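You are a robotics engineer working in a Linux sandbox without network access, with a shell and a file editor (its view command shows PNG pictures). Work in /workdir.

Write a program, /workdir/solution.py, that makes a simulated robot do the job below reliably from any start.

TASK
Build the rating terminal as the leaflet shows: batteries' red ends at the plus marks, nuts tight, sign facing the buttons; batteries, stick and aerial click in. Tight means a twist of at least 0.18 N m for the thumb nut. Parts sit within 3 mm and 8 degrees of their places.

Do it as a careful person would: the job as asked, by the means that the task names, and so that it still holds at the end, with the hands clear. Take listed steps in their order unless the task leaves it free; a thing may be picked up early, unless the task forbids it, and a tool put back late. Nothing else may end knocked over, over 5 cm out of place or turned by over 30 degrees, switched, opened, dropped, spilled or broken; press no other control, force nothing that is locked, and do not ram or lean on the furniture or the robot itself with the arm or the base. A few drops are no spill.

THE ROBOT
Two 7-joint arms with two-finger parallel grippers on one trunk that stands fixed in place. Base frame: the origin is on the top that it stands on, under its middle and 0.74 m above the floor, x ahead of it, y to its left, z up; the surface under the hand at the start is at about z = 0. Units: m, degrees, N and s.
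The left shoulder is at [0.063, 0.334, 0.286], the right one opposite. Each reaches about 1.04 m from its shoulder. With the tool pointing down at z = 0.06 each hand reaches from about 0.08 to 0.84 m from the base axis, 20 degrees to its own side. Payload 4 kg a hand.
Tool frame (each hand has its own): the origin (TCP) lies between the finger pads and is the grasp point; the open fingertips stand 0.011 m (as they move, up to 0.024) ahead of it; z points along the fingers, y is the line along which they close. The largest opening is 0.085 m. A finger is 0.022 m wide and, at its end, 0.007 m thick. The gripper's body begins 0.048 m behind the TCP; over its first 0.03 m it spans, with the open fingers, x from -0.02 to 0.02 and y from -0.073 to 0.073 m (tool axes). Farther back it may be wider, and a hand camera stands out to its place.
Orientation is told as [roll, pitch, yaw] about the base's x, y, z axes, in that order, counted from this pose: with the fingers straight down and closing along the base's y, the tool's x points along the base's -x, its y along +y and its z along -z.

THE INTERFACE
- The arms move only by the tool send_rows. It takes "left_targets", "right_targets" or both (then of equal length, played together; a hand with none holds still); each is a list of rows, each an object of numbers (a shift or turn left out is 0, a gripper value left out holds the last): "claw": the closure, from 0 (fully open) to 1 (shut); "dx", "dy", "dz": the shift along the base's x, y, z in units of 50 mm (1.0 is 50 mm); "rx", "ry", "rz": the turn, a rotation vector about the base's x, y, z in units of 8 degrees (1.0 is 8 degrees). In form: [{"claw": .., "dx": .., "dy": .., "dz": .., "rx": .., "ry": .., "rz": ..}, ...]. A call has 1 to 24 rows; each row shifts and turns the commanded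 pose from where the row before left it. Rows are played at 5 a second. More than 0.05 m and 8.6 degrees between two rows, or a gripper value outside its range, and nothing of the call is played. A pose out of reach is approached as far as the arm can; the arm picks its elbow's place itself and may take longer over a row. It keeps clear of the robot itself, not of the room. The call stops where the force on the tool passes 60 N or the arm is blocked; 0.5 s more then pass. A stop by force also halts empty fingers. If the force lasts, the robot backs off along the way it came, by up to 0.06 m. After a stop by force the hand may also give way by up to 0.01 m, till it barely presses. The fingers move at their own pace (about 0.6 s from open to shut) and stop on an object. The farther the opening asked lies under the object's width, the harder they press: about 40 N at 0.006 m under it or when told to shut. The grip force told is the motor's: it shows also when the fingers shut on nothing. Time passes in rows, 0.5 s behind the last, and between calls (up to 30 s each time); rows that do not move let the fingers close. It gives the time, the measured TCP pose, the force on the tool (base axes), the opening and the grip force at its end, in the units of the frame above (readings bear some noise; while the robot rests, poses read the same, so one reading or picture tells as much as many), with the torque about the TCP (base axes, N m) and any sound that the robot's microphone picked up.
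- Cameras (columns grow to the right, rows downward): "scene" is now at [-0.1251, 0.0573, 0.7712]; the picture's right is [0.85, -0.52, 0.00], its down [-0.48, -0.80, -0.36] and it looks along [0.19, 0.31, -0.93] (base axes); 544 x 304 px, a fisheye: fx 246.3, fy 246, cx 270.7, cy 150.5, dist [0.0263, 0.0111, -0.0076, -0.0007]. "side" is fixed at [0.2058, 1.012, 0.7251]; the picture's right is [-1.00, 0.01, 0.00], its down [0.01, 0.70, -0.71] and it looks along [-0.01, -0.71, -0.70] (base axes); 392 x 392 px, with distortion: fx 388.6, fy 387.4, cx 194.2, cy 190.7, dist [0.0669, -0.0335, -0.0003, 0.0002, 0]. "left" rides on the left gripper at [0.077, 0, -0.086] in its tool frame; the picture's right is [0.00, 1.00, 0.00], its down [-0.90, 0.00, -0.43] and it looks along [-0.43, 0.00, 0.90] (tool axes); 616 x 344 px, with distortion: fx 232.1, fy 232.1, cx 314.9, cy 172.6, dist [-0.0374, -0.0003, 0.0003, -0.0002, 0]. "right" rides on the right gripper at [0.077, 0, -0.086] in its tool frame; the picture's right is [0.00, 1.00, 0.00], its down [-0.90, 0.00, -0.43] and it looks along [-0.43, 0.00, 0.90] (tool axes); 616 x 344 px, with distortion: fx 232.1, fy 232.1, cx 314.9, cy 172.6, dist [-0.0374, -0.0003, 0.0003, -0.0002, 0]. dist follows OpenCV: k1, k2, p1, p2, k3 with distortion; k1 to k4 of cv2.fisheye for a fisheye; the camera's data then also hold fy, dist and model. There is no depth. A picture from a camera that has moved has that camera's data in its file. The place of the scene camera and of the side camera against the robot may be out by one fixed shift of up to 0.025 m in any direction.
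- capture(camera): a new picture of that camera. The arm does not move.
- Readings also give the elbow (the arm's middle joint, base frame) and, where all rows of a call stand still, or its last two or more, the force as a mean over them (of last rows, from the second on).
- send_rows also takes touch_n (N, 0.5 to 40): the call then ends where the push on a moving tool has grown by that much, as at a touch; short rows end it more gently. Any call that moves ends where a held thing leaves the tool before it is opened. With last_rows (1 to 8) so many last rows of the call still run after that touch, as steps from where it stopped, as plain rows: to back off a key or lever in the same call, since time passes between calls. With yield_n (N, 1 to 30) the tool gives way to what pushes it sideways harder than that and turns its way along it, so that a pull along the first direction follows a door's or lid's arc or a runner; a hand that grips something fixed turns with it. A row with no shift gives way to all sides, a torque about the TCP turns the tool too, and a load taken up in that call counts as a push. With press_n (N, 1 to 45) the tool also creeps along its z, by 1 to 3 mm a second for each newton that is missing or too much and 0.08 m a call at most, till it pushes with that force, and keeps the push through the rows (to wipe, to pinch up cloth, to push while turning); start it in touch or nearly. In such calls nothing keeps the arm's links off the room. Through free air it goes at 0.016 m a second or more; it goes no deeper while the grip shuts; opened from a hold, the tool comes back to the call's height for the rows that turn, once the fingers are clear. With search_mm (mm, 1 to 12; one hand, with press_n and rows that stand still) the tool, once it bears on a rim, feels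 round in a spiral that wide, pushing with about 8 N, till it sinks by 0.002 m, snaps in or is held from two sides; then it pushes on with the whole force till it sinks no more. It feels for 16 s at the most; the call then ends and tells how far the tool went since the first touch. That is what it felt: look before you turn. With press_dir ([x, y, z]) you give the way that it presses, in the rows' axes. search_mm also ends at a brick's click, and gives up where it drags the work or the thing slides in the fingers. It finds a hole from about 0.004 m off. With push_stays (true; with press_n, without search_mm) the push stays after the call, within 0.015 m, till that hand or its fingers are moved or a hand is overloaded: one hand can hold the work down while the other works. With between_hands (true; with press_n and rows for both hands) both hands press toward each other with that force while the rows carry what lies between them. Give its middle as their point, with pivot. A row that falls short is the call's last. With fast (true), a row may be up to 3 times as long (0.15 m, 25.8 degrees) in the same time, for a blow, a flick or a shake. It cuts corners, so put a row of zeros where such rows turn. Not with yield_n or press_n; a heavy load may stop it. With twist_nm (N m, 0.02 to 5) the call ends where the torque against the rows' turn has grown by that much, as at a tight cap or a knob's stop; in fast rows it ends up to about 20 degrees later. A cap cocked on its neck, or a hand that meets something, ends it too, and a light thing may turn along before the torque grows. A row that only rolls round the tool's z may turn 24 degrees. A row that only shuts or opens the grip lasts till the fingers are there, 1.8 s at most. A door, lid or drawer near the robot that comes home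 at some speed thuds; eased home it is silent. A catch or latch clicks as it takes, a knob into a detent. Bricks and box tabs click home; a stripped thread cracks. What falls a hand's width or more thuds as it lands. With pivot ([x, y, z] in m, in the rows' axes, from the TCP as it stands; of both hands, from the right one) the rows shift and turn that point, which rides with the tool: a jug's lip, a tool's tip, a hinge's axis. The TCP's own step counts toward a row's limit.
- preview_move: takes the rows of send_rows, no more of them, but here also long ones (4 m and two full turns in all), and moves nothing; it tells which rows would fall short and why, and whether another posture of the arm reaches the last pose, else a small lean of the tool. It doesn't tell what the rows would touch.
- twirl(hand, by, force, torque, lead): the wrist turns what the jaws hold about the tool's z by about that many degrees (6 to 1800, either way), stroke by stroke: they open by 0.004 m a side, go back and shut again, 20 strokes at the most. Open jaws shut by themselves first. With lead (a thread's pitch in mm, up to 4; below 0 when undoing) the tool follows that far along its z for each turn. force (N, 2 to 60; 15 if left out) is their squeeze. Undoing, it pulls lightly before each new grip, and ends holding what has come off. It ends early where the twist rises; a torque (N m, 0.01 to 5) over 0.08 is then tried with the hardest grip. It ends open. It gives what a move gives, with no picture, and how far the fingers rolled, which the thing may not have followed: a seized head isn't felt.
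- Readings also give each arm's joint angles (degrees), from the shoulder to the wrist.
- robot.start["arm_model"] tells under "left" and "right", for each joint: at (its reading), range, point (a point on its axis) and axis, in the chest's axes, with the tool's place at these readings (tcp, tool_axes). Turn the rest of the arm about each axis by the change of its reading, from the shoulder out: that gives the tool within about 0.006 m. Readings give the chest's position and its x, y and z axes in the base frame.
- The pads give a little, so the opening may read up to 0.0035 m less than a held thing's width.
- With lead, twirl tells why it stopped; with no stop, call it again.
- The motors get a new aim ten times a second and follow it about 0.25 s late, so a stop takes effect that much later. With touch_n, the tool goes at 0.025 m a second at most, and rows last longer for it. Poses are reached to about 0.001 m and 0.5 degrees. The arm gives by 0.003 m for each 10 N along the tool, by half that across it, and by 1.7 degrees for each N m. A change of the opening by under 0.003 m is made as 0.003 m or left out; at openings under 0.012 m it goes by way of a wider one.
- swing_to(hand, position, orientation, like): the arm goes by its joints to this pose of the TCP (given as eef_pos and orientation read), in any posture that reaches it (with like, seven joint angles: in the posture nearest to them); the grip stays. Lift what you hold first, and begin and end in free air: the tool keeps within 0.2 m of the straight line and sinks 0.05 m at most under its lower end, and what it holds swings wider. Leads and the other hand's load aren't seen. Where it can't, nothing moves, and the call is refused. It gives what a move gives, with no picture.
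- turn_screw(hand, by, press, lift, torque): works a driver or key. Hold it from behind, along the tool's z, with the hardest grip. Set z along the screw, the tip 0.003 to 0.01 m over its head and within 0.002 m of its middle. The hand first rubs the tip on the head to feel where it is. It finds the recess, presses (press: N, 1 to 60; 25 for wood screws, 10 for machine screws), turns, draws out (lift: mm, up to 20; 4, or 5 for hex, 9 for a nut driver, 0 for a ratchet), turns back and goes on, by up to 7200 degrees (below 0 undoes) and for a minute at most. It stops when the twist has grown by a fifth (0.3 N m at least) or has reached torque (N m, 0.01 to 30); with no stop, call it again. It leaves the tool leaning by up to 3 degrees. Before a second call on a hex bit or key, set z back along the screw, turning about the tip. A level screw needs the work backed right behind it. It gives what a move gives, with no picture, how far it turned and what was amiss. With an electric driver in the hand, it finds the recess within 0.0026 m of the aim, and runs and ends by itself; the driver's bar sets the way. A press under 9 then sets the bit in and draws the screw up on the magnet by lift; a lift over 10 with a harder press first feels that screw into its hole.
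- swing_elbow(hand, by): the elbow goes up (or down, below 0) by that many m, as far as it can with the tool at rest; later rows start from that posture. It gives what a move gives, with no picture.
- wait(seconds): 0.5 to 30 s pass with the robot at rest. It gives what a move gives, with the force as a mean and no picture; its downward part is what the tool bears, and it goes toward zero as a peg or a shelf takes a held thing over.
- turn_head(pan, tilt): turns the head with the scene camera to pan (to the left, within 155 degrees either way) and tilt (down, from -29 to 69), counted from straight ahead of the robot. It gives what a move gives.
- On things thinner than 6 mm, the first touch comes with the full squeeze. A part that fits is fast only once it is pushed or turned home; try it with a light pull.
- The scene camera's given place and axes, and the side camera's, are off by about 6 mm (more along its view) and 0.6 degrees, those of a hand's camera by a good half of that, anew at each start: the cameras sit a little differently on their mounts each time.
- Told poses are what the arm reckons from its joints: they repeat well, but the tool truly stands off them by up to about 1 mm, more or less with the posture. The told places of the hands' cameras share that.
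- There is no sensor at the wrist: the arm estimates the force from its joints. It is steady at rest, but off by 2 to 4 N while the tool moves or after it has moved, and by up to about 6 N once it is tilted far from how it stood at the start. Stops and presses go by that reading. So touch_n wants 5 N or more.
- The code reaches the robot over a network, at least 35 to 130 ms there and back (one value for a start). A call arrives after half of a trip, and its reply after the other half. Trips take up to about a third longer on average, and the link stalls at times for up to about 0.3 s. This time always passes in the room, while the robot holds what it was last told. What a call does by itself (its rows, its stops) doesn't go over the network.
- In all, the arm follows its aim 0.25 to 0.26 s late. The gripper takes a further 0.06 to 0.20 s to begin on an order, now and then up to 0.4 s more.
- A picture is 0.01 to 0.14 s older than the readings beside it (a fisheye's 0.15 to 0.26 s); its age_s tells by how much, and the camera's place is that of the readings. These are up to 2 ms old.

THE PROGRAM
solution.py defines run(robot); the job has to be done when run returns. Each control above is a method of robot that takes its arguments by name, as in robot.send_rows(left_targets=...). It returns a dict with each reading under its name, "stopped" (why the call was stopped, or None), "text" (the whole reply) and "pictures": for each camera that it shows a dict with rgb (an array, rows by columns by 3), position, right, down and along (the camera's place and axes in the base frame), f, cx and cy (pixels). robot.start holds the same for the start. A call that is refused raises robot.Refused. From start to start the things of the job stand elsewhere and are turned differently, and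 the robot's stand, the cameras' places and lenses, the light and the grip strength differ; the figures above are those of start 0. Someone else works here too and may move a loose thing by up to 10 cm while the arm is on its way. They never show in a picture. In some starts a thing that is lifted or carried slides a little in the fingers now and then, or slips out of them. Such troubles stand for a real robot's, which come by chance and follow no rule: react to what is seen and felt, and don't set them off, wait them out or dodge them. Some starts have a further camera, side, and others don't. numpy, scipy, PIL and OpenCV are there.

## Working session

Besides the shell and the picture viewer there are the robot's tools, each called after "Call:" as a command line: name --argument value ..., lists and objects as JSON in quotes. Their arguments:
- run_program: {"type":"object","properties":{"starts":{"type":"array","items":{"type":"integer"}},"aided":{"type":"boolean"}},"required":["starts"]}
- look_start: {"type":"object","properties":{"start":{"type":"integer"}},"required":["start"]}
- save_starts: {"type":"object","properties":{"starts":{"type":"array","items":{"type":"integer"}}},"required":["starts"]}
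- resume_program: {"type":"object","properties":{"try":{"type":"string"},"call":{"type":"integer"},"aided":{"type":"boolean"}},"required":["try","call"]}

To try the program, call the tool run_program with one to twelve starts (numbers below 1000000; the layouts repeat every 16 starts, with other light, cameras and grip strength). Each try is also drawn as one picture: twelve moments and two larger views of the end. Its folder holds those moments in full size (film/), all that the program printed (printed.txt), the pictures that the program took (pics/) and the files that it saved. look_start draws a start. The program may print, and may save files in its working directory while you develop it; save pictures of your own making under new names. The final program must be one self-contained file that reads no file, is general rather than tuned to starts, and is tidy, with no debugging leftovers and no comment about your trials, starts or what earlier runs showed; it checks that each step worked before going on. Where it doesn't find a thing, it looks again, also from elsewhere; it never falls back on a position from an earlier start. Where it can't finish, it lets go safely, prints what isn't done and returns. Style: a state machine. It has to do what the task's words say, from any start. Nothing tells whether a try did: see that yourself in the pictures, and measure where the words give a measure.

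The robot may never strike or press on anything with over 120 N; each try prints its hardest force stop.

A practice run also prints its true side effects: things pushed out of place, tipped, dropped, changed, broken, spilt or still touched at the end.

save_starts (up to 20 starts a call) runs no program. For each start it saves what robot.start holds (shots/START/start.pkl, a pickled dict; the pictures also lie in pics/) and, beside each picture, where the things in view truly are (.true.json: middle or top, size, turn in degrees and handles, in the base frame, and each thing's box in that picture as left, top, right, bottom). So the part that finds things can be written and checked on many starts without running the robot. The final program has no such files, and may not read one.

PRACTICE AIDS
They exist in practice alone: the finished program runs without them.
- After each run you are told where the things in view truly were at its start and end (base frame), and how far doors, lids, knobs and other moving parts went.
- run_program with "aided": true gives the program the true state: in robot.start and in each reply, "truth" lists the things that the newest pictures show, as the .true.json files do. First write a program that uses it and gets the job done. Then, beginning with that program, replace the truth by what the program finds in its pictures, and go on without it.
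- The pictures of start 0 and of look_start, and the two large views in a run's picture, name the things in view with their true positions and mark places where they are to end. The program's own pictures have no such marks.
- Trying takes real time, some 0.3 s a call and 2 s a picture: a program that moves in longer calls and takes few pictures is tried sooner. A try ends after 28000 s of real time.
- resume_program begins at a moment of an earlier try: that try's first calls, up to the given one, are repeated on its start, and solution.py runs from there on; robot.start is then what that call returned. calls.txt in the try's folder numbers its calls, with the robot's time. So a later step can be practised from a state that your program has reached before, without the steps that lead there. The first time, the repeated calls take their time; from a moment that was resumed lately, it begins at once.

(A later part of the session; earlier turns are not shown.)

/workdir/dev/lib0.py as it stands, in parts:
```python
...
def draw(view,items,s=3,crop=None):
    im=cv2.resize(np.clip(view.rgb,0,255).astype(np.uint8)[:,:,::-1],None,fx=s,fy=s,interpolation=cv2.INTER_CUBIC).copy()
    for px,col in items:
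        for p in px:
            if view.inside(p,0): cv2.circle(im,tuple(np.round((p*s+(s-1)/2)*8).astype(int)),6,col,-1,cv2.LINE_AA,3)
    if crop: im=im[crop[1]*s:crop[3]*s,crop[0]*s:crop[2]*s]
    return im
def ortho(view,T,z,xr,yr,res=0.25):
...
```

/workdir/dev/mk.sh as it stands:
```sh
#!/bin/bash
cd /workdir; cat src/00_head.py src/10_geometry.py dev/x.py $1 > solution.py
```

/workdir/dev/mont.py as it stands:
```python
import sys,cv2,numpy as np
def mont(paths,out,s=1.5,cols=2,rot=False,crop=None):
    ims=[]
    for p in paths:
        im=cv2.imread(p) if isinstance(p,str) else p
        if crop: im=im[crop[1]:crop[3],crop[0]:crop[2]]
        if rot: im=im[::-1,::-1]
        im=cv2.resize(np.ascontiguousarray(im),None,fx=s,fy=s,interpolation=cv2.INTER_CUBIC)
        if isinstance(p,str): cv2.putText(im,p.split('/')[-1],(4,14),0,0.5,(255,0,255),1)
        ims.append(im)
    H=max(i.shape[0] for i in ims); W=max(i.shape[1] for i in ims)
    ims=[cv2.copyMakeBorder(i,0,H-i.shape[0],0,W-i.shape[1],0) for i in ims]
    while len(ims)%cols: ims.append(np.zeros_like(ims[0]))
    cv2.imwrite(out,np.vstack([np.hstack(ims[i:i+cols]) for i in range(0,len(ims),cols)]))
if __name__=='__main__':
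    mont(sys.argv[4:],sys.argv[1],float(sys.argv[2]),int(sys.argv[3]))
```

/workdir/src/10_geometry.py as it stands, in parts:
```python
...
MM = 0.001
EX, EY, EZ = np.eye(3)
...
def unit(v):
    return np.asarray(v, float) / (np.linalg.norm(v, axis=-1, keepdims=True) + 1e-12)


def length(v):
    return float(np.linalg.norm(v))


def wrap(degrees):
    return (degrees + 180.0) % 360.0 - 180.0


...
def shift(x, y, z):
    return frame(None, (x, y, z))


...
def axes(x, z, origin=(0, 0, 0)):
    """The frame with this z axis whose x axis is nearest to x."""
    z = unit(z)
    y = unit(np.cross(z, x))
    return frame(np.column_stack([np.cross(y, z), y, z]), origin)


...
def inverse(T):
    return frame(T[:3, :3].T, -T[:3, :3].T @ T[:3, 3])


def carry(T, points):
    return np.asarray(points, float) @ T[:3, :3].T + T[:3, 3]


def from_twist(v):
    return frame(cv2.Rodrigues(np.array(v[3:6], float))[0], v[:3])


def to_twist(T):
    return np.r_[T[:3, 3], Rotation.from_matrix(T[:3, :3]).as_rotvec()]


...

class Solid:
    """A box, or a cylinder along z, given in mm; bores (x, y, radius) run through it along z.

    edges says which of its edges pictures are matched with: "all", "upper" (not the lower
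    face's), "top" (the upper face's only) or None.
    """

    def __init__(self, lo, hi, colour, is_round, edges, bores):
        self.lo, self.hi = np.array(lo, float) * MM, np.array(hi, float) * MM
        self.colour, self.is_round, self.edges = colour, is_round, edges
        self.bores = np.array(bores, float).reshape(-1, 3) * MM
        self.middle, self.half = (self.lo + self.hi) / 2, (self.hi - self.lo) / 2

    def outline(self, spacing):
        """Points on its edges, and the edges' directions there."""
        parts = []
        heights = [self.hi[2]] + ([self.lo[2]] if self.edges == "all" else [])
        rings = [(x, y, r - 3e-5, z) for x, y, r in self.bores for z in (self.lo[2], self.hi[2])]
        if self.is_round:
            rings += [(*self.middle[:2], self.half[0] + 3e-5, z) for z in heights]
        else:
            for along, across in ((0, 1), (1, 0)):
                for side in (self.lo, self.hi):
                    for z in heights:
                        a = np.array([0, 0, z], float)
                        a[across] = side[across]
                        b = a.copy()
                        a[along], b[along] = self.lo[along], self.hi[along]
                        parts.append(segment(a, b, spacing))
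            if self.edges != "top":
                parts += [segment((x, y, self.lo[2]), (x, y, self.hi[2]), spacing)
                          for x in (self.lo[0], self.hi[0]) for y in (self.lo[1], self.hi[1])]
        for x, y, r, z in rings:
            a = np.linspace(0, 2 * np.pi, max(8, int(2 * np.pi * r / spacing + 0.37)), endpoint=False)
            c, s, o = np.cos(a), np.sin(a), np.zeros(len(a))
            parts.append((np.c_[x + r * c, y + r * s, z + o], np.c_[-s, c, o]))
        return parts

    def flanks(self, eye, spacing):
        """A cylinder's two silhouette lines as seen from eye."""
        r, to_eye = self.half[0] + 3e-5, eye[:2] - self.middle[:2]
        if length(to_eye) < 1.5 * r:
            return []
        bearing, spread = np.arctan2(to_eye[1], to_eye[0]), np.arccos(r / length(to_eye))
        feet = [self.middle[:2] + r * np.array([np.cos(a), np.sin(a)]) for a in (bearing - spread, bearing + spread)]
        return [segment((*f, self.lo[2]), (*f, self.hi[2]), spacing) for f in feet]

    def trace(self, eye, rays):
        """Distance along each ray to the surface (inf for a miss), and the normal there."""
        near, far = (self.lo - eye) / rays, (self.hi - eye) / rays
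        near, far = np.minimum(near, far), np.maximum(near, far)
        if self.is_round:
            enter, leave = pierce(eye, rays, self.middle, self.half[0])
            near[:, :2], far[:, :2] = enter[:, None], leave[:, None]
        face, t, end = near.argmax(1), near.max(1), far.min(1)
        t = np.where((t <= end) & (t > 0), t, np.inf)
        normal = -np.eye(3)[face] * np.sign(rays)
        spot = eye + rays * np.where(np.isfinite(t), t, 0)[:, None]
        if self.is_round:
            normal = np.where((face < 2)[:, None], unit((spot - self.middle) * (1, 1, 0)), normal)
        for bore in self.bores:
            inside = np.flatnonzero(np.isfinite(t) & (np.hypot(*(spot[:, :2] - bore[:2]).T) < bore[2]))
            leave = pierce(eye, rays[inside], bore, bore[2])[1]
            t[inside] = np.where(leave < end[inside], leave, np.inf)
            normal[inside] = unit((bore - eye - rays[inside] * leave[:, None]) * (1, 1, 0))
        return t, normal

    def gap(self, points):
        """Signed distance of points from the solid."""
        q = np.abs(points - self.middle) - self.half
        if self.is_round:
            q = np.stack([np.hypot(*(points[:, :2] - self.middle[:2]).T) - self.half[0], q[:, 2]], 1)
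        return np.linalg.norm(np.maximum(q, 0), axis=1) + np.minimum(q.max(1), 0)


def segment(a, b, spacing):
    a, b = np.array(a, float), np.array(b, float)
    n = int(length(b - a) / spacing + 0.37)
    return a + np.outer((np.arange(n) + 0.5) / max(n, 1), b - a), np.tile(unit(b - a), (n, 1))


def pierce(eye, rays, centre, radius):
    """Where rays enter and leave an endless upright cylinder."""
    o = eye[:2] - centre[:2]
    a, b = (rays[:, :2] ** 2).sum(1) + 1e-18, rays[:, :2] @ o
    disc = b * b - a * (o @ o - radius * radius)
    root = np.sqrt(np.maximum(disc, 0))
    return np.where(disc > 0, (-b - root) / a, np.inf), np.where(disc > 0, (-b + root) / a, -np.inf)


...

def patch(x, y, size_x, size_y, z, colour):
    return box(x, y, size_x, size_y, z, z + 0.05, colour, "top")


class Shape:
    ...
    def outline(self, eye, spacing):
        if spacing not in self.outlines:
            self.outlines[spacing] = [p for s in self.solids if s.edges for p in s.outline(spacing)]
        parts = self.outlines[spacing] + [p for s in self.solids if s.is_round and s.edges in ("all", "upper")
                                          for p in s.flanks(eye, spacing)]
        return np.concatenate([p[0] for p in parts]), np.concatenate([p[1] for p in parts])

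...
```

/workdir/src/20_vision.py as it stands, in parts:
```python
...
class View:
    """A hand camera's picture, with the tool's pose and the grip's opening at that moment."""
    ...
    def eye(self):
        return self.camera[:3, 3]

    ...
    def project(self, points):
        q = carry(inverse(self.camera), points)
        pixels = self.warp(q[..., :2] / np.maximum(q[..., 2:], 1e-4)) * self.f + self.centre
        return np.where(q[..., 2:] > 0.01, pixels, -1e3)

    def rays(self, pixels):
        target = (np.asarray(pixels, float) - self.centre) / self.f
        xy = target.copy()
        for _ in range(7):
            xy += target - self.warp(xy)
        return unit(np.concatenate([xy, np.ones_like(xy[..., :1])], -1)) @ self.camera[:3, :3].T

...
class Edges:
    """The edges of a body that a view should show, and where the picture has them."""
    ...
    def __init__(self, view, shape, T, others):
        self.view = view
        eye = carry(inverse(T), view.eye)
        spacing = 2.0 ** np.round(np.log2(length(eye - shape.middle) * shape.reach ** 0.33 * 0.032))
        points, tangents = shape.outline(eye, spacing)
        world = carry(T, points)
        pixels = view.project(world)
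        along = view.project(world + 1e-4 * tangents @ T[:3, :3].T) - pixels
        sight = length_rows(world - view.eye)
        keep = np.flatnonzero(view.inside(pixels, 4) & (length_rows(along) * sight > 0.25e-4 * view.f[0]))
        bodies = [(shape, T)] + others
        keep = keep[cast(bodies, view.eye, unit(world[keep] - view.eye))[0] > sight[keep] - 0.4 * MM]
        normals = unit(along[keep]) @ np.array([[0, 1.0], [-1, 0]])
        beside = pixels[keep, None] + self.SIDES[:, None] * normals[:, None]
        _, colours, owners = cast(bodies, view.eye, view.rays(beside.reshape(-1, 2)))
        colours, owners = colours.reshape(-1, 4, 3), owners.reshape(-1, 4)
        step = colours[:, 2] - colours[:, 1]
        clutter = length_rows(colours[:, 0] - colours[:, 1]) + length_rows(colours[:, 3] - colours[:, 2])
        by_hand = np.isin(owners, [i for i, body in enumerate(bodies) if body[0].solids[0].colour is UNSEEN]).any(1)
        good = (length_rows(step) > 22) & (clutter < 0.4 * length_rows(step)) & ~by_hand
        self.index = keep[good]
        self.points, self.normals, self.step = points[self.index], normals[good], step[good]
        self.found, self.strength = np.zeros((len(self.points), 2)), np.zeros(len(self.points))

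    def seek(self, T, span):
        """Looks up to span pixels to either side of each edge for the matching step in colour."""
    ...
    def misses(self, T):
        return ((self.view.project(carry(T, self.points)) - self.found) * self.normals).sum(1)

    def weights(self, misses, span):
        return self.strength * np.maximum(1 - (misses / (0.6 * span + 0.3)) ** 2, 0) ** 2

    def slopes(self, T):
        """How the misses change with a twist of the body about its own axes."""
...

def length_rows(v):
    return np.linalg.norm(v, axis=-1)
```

View /workdir/v/a.png

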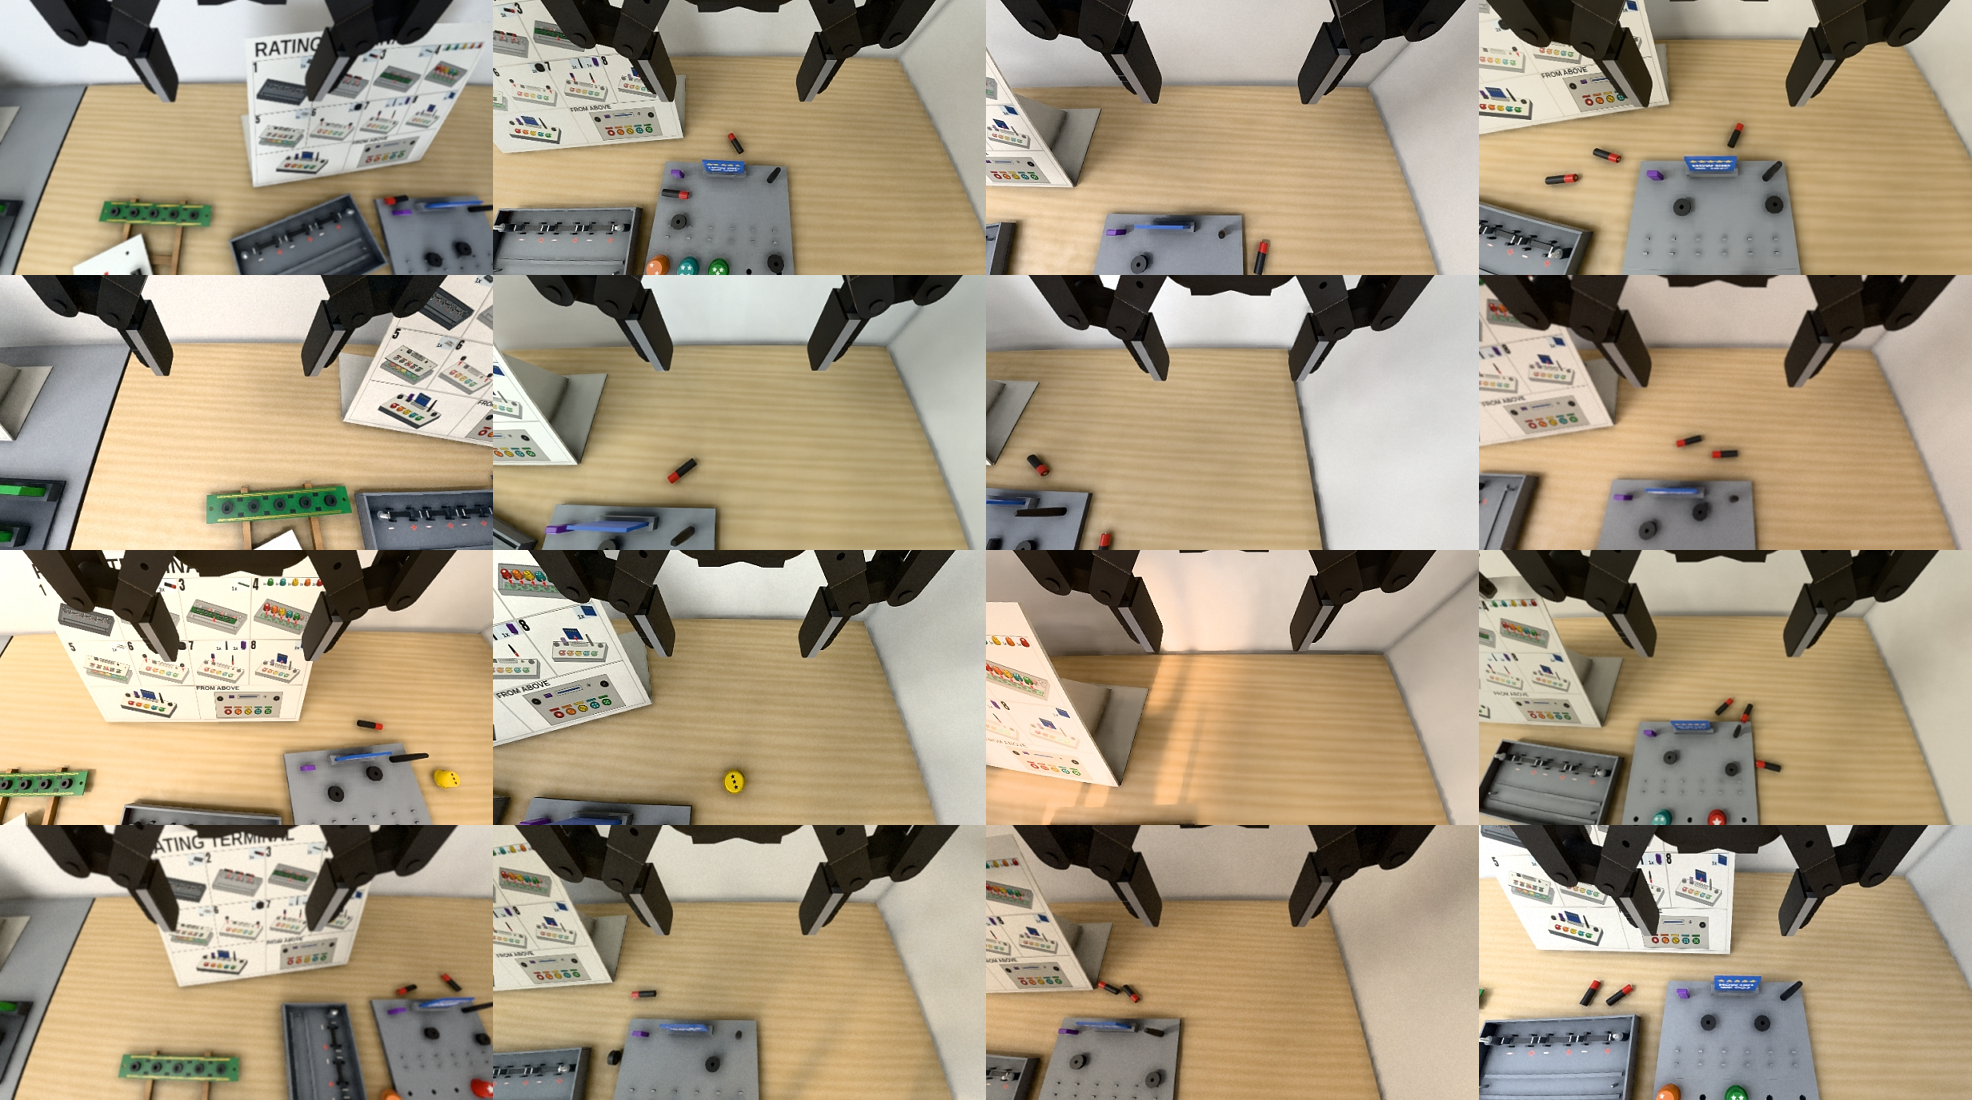

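```bash
cd /workdir; python - <<'E'
s=open('src/10_geometry.py').read()
a=s.index('class Solid:'); b=s.index('def segment(')
new='''class Solid:
    """A box, or with two radii a cone or cylinder along z, given in mm.

    bores (x, y, radius) run through it along z. edges says which of its edges pictures are
    matched with: "all", "upper" (not the lower face's), "top" (the upper face's only) or None.
    """

    def __init__(self, lo, hi, colour, edges, bores=(), radii=None):
        self.lo, self.hi = np.array(lo, float) * MM, np.array(hi, float) * MM
        self.colour, self.edges = colour, edges
        self.bores = np.array(bores, float).reshape(-1, 3) * MM
        self.middle, self.half = (self.lo + self.hi) / 2, (self.hi - self.lo) / 2
        self.radii = None if radii is None else np.array(radii, float) * MM
        self.flare = 0 if radii is None else (self.radii[1] - self.radii[0]) / (2 * self.half[2])

    def radius(self, z):
        return self.radii[0] + self.flare * (z - self.lo[2])

    def outline(self, spacing):
        """Points on its edges, and the edges' directions there."""
        heights = [self.hi[2]] + ([self.lo[2]] if self.edges == "all" else [])
        parts = [ring((x, y, z), r - 3e-5, spacing) for x, y, r in self.bores for z in (self.lo[2], self.hi[2])]
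        if self.radii is not None:
            return parts + [ring((*self.middle[:2], z), self.radius(z) + 3e-5, spacing) for z in heights]
        (x0, y0, z0), (x1, y1, z1) = self.lo, self.hi
        corners = [(x0, y0), (x1, y0), (x1, y1), (x0, y1)]
        for a, b in zip(corners, corners[1:] + corners[:1]):
            parts += [segment((*a, z), (*b, z), spacing) for z in heights]
            if self.edges != "top":
                parts.append(segment((*a, z0), (*a, z1), spacing))
        return parts

    def flanks(self, eye, spacing):
        """A round solid's two silhouette lines as seen from eye."""
        to_eye = eye[:2] - self.middle[:2]
        cosine = self.radius(eye[2]) / length(to_eye)
        if abs(cosine) > 0.9:
            return []
        lines = []
        for a in np.arctan2(to_eye[1], to_eye[0]) + np.array([-1, 1]) * np.arccos(cosine):
            foot, head = self.middle[:2] + np.outer(self.radii + 3e-5, (np.cos(a), np.sin(a)))
            lines.append(segment((*foot, self.lo[2]), (*head, self.hi[2]), spacing))
        return lines

    def trace(self, eye, rays):
        """Distance along each ray to the surface (inf for a miss), and the normal there."""
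        near, far = (self.lo - eye) / rays, (self.hi - eye) / rays
        near, far = np.minimum(near, far), np.maximum(near, far)
        if self.radii is not None:
            enter, leave = pierce(eye, rays, self.middle, self.radius(eye[2]), self.flare)
            near[:, :2], far[:, :2] = enter[:, None], leave[:, None]
        face, t, end = near.argmax(1), near.max(1), far.min(1)
        t = np.where((t <= end) & (t > 0), t, np.inf)
        normal = -np.eye(3)[face] * np.sign(rays)
        spot = eye + rays * np.where(np.isfinite(t), t, 0)[:, None]
        if self.radii is not None:
            outward = unit(unit((spot - self.middle) * (1, 1, 0)) - self.flare * EZ)
            normal = np.where((face < 2)[:, None], outward, normal)
        for bore in self.bores:
            inside = np.flatnonzero(np.isfinite(t) & (lengths(spot[:, :2] - bore[:2]) < bore[2]))
            leave = pierce(eye, rays[inside], bore, bore[2], 0)[1]
            t[inside] = np.where(leave < end[inside], leave, np.inf)
            normal[inside] = unit((bore - eye - rays[inside] * np.minimum(leave, 9)[:, None]) * (1, 1, 0))
        return t, normal

    def gap(self, points):
        """Signed distance of points from the solid."""
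        q = np.abs(points - self.middle) - self.half
        if self.radii is not None:
            q = np.stack([lengths(points[:, :2] - self.middle[:2]) - self.half[0], q[:, 2]], 1)
        return lengths(np.maximum(q, 0)) + np.minimum(q.max(1), 0)

    def corners(self):
        """Points whose convex hull is the solid."""
        if self.radii is None:
            return np.array(list(itertools.product(*zip(self.lo, self.hi))))
        return np.concatenate([ring((*self.middle[:2], z), r, r * 0.4)[0]
                               for z, r in zip((self.lo[2], self.hi[2]), self.radii)])

    def skin(self, spacing):
        """Points all over its surface."""
        x, y, z = (np.linspace(a, b, 1 + int(np.ceil((b - a) / spacing - 0.05))) for a, b in zip(self.lo, self.hi))
        grid = np.stack(np.meshgrid(x, y, z), -1).reshape(-1, 3)
        points = grid[(np.abs(grid - self.middle) > self.half - 1e-6).any(1)]
        if self.radii is None:
            return points
        faces = points[lengths(points[:, :2] - self.middle[:2]) < self.radius(points[:, 2]) - 1e-4]
        return np.concatenate([faces] + [ring((*self.middle[:2], h), self.radius(h), spacing)[0] for h in z])


def ring(centre, radius, spacing):
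    a = np.linspace(0, 2 * np.pi, max(8, int(2 * np.pi * radius / spacing + 0.37)), endpoint=False)
    return centre + radius * np.c_[np.cos(a), np.sin(a), 0 * a], np.c_[-np.sin(a), np.cos(a), 0 * a]


'''
s=s[:a]+new+s[b:]
a=s.index('def pierce('); b=s.index('def patch(')
s=s[:a]+'''def pierce(eye, rays, centre, radius, flare):
    """Where rays enter and leave an endless upright cone that has this radius at the eye's height."""
    o, growth = eye[:2] - centre[:2], flare * rays[:, 2]
    a = (rays[:, :2] ** 2).sum(1) - growth ** 2 + 1e-18
    b = rays[:, :2] @ o - growth * radius
    disc = b * b - a * (o @ o - radius * radius)
    root = np.sqrt(np.maximum(disc, 0))
    enter = np.where((a < 0) & (growth < 0), -np.inf, (-b - root) / a)
    leave = np.where((a < 0) & (growth > 0), np.inf, (-b + root) / a)
    return np.where(disc > 0, enter, np.inf), np.where(disc > 0, leave, -np.inf)


def box(x, y, size_x, size_y, z0, z1, colour, edges="upper", bores=()):
    return Solid((x - size_x / 2, y - size_y / 2, z0), (x + size_x / 2, y + size_y / 2, z1), colour, edges, bores)


def cone(x, y, r0, r1, z0, z1, colour, edges="upper", bore=0):
    r = max(r0, r1)
    return Solid((x - r, y - r, z0), (x + r, y + r, z1), colour, edges, [(x, y, bore)] if bore else (), (r0, r1))


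def rod(x, y, radius, z0, z1, colour, edges="upper", bore=0):
    return cone(x, y, radius, radius, z0, z1, colour, edges, bore)


'''+s[b:]
s=s.replace('if s.is_round and s.edges in ("all", "upper")','if s.radii is not None and s.edges in ("all", "upper")')
s=s.replace('''def wrap(degrees):''','''def lengths(v):
    return np.sqrt((v * v).sum(-1))


def wrap(degrees):''')
open('src/10_geometry.py','w').write(s)
s=open('src/20_vision.py').read()
s=s[:s.index('\n\ndef length_rows')].replace('length_rows','lengths')+'\n'
open('src/20_vision.py','w').write(s.rstrip()+'\n')
E
cd dev; cat > g5.py <<'E'
from ba import *
from mont import mont
L=pickle.load(open('../runs/005_start0/log.pkl','rb'))[:7]
M=pickle.load(open('case0.pkl','rb'))[1]
V=[View(l['pic'],M,l['read'][l['cam']+'_grip_width']) for l in L]
def tip(w): return 11+np.sqrt(57.5**2-(w/2-5.7)**2)-44
ims=[]
for v in V[0:7:2]:
    # side face plane x=+11 : ortho frame (u=tool y, v=tool z)
    F=v.tool@axes(EY,EX); w=v.width*1e3
    im=ortho(v,F@shift(0,(tip(w))*MM,0),11,(-70,70),(-50,10),0.15); ims.append(im); print(w,tip(w))
mont(ims,'../v/a.png',1,2)
E
python g5.py
```

```text
85.2 11.098072520236073
51.1 20.965058139503554
25.2 24.084498771557946
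0.0 24.216780755299396
```

View /workdir/v/a.png

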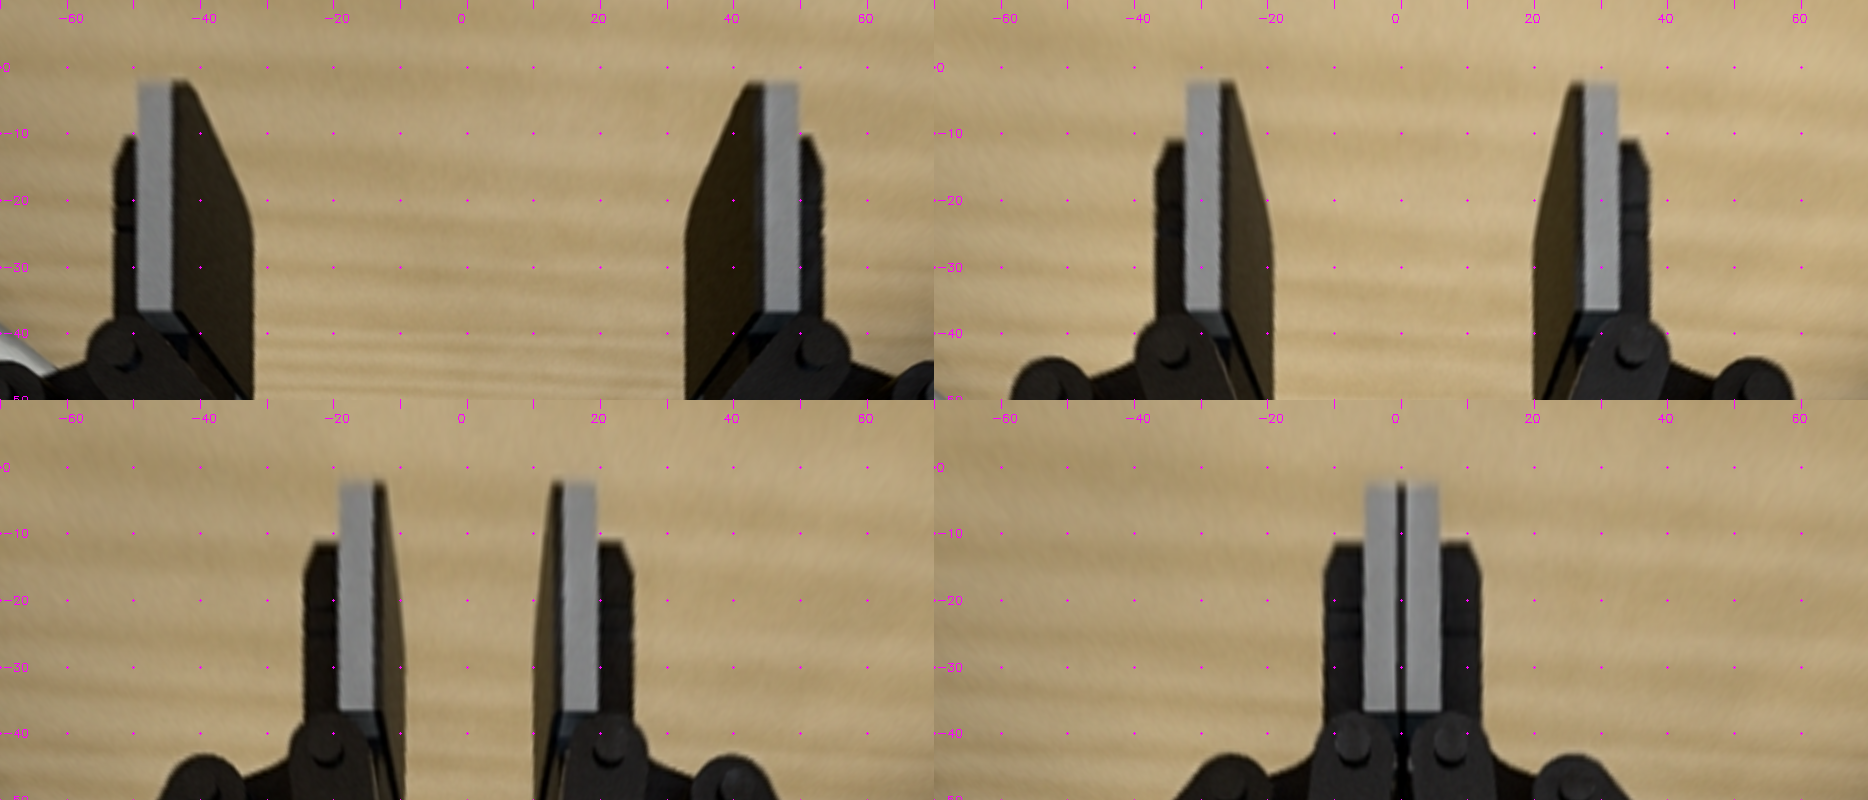

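```bash
cd /workdir/dev; cat > g6.py <<'E'
from ba import *
from mont import mont
L=pickle.load(open('../runs/005_start0/log.pkl','rb'))[:6]
M0=pickle.load(open('case0.pkl','rb'))[1]
V=[View(l['pic'],M0,l['read'][l['cam']+'_grip_width']) for l in L]
def tip(w): return 11+np.sqrt(57.5**2-(w/2-5.7)**2)-44
K=(35,35,35)
def pads(p,w):
    w*=1e3;t=tip(w);S=[]
    for s in(-1,1):
        S+=[box(0,s*(w/2+(p['g0']+p['g1'])/2),22,p['g1']-p['g0'],t-p['l'],t-p['t'],(250,250,250),'all'),
            box(0,s*(w/2+(p['g0']+p['s0'])/2),2*p['sa'],p['g0']-p['s0'],t-p['l'],t-p['t'],K,'all'),
            box(0,s*(w/2+(p['g1']+p['f1'])/2),15,p['f1']-p['g1'],t-p['l']-2,t-p['ft'],K,'all'),
            box(0,s*(w/2+20),27,40,-80,t-p['l']-5,UNSEEN,None)]
    return Shape(S)
par=dict(g0=1.5,g1=7,l=37,t=2.2,s0=0,sa=11,f1=13,ft=7.5); free=list(par); M=M0.copy()
for span in (4,3,2,2,1.5,1.5,1.5):
    n=6+len(free); H=np.zeros((n,n)); g=np.zeros(n); E=[]; st=[]
    for v in V:
        v.mount=M; sh=pads(par,v.width); e=Edges(v,sh,v.tool,[]); e.seek(v.tool,span); E.append(e)
        r=e.misses(v.tool); w=e.weights(r,span)/.3; S=e.slopes(v.tool); J=np.zeros((len(r),n))
        A=M; R,p=A[:3,:3],A[:3,3]; px=np.array([[0,-p[2],p[1]],[p[2],0,-p[0]],[-p[1],p[0],0]])
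        J[:,:6]=-S@np.block([[R,px@R],[np.zeros((3,3)),R]])
        sp=list(sh.outlines)[0]; eye=M[:3,3]
        for k,name in enumerate(free):
            P=pads({**par,name:par[name]+1e-3},v.width).outline(eye,sp)[0]
            if len(P)==len(sh.outline(eye,sp)[0]): J[:,6+k]=((P[e.index]-e.points)*S[:,:3]).sum(1)/1e-3
        H+=J.T@(J*w[:,None]); g+=J.T@(w*r); st.append((len(r),round(float(np.sqrt((w*r*r).sum()/w.sum())),2),round(float((abs(r)<.7).mean()),2)))
    sig=np.r_[.5e-3,.5e-3,.5e-3,[.0006]*3,[1]*len(free)]; H+=np.diag(1/sig**2); g[:6]+=to_twist(inverse(M0)@M)/sig[:6]**2
    d=-np.linalg.solve(H,g); M=M@from_twist(d[:6])
    for k,name in enumerate(free): par[name]+=d[6+k]
print(st,M0[:3,3]*1e3,M[:3,3]*1e3,np.degrees(to_twist(inverse(M0)@M)[3:]),{k:round(float(x),2) for k,x in par.items()})
mont([draw(V[i],[(V[i].project(carry(V[i].tool,E[i].points)),(255,0,255))],4,(150,195,470,330)) for i in (0,3)],'../v/a.png',1,1)
E
python g6.py
```

```text
[(556, 0.23, 0.79), (553, 0.25, 0.8), (473, 0.16, 0.77), (472, 0.27, 0.79), (457, 0.21, 0.85), (450, 0.21, 0.93)] [ 77.625   0.885 -82.889] [ 77.045   0.663 -82.87 ] [0.017 0.027 0.001] {'g0': 1.59, 'g1': 6.72, 'l': 37.02, 't': 3.06, 's0': 0.08, 'sa': 10.87, 'f1': 13.25, 'ft': 6.97}
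```

View /workdir/v/a.png

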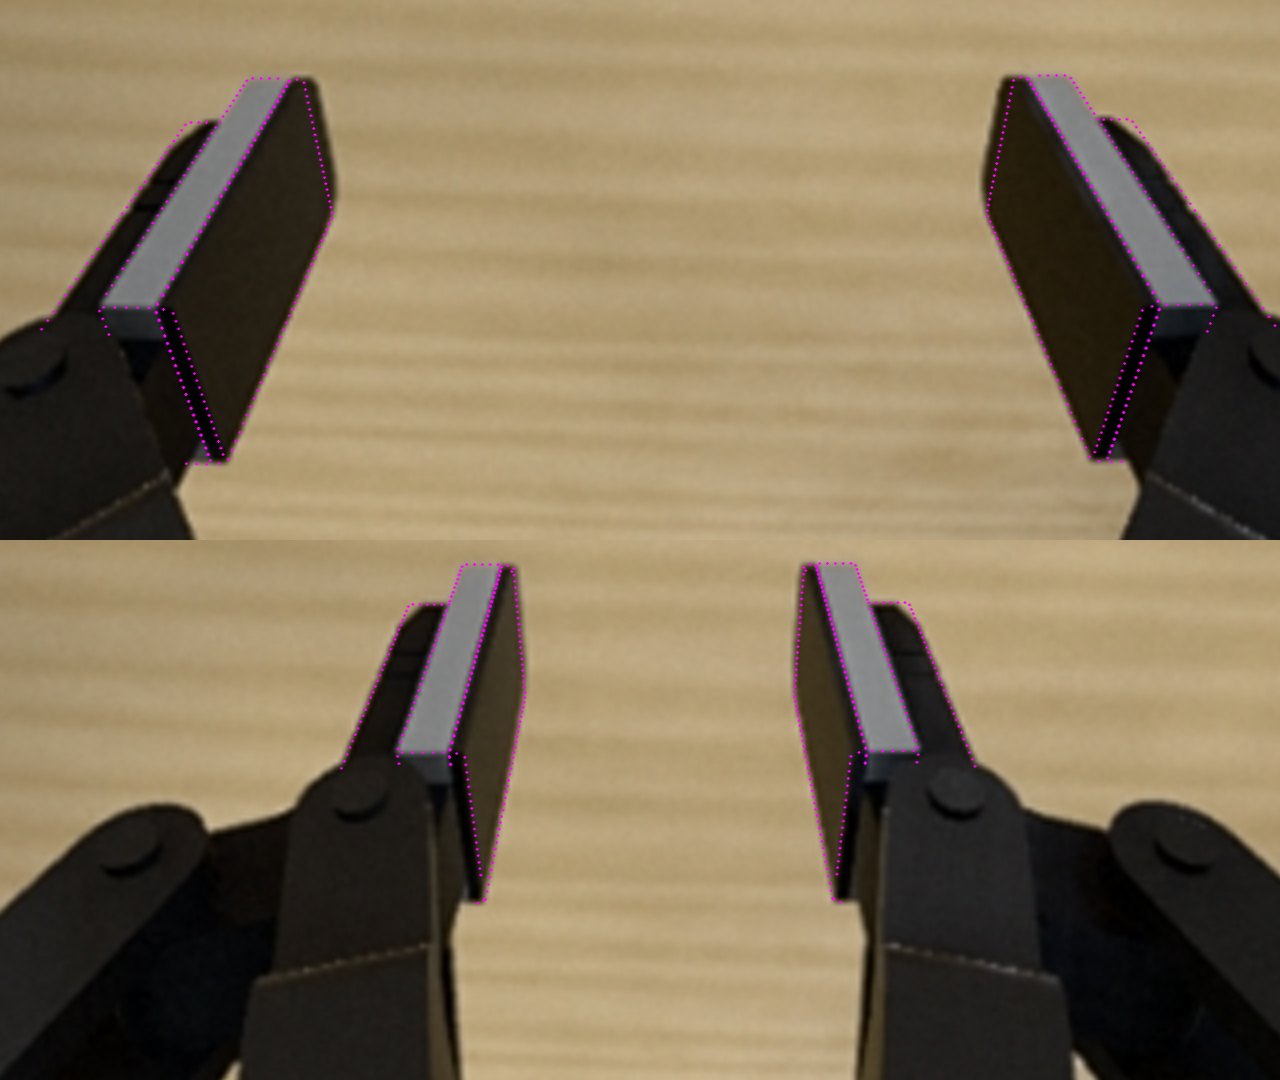

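```bash
cd /workdir/dev
cat > g7.py <<'E'
from ba import *
from mont import mont
L=pickle.load(open('../runs/005_start0/log.pkl','rb'))
MR=pickle.load(open('case0.pkl','rb'))[1]; ML=pickle.load(open('plate0.pkl','rb'))[1]
def ort(v,F,xr,yr): return ortho(v,F,0,xr,yr,0.6)
a=View(L[12]['pic'],MR,0); b=View(L[7]['pic'],ML,0); c=View(L[13]['pic'],MR,0)
def facing(v): d=v.eye*(1,1,0); return axes(np.cross(EZ,d),d)
print(a.eye,b.eye,c.eye)
mont([ort(v,facing(v),(-170,170),(-80,330)) for v in(a,b,c)],'../v/a.png',1,3)
E
python g7.py
```

```text
[0.358 0.001 0.194] [0.322 0.358 0.295] [0.344 0.173 0.152]
```

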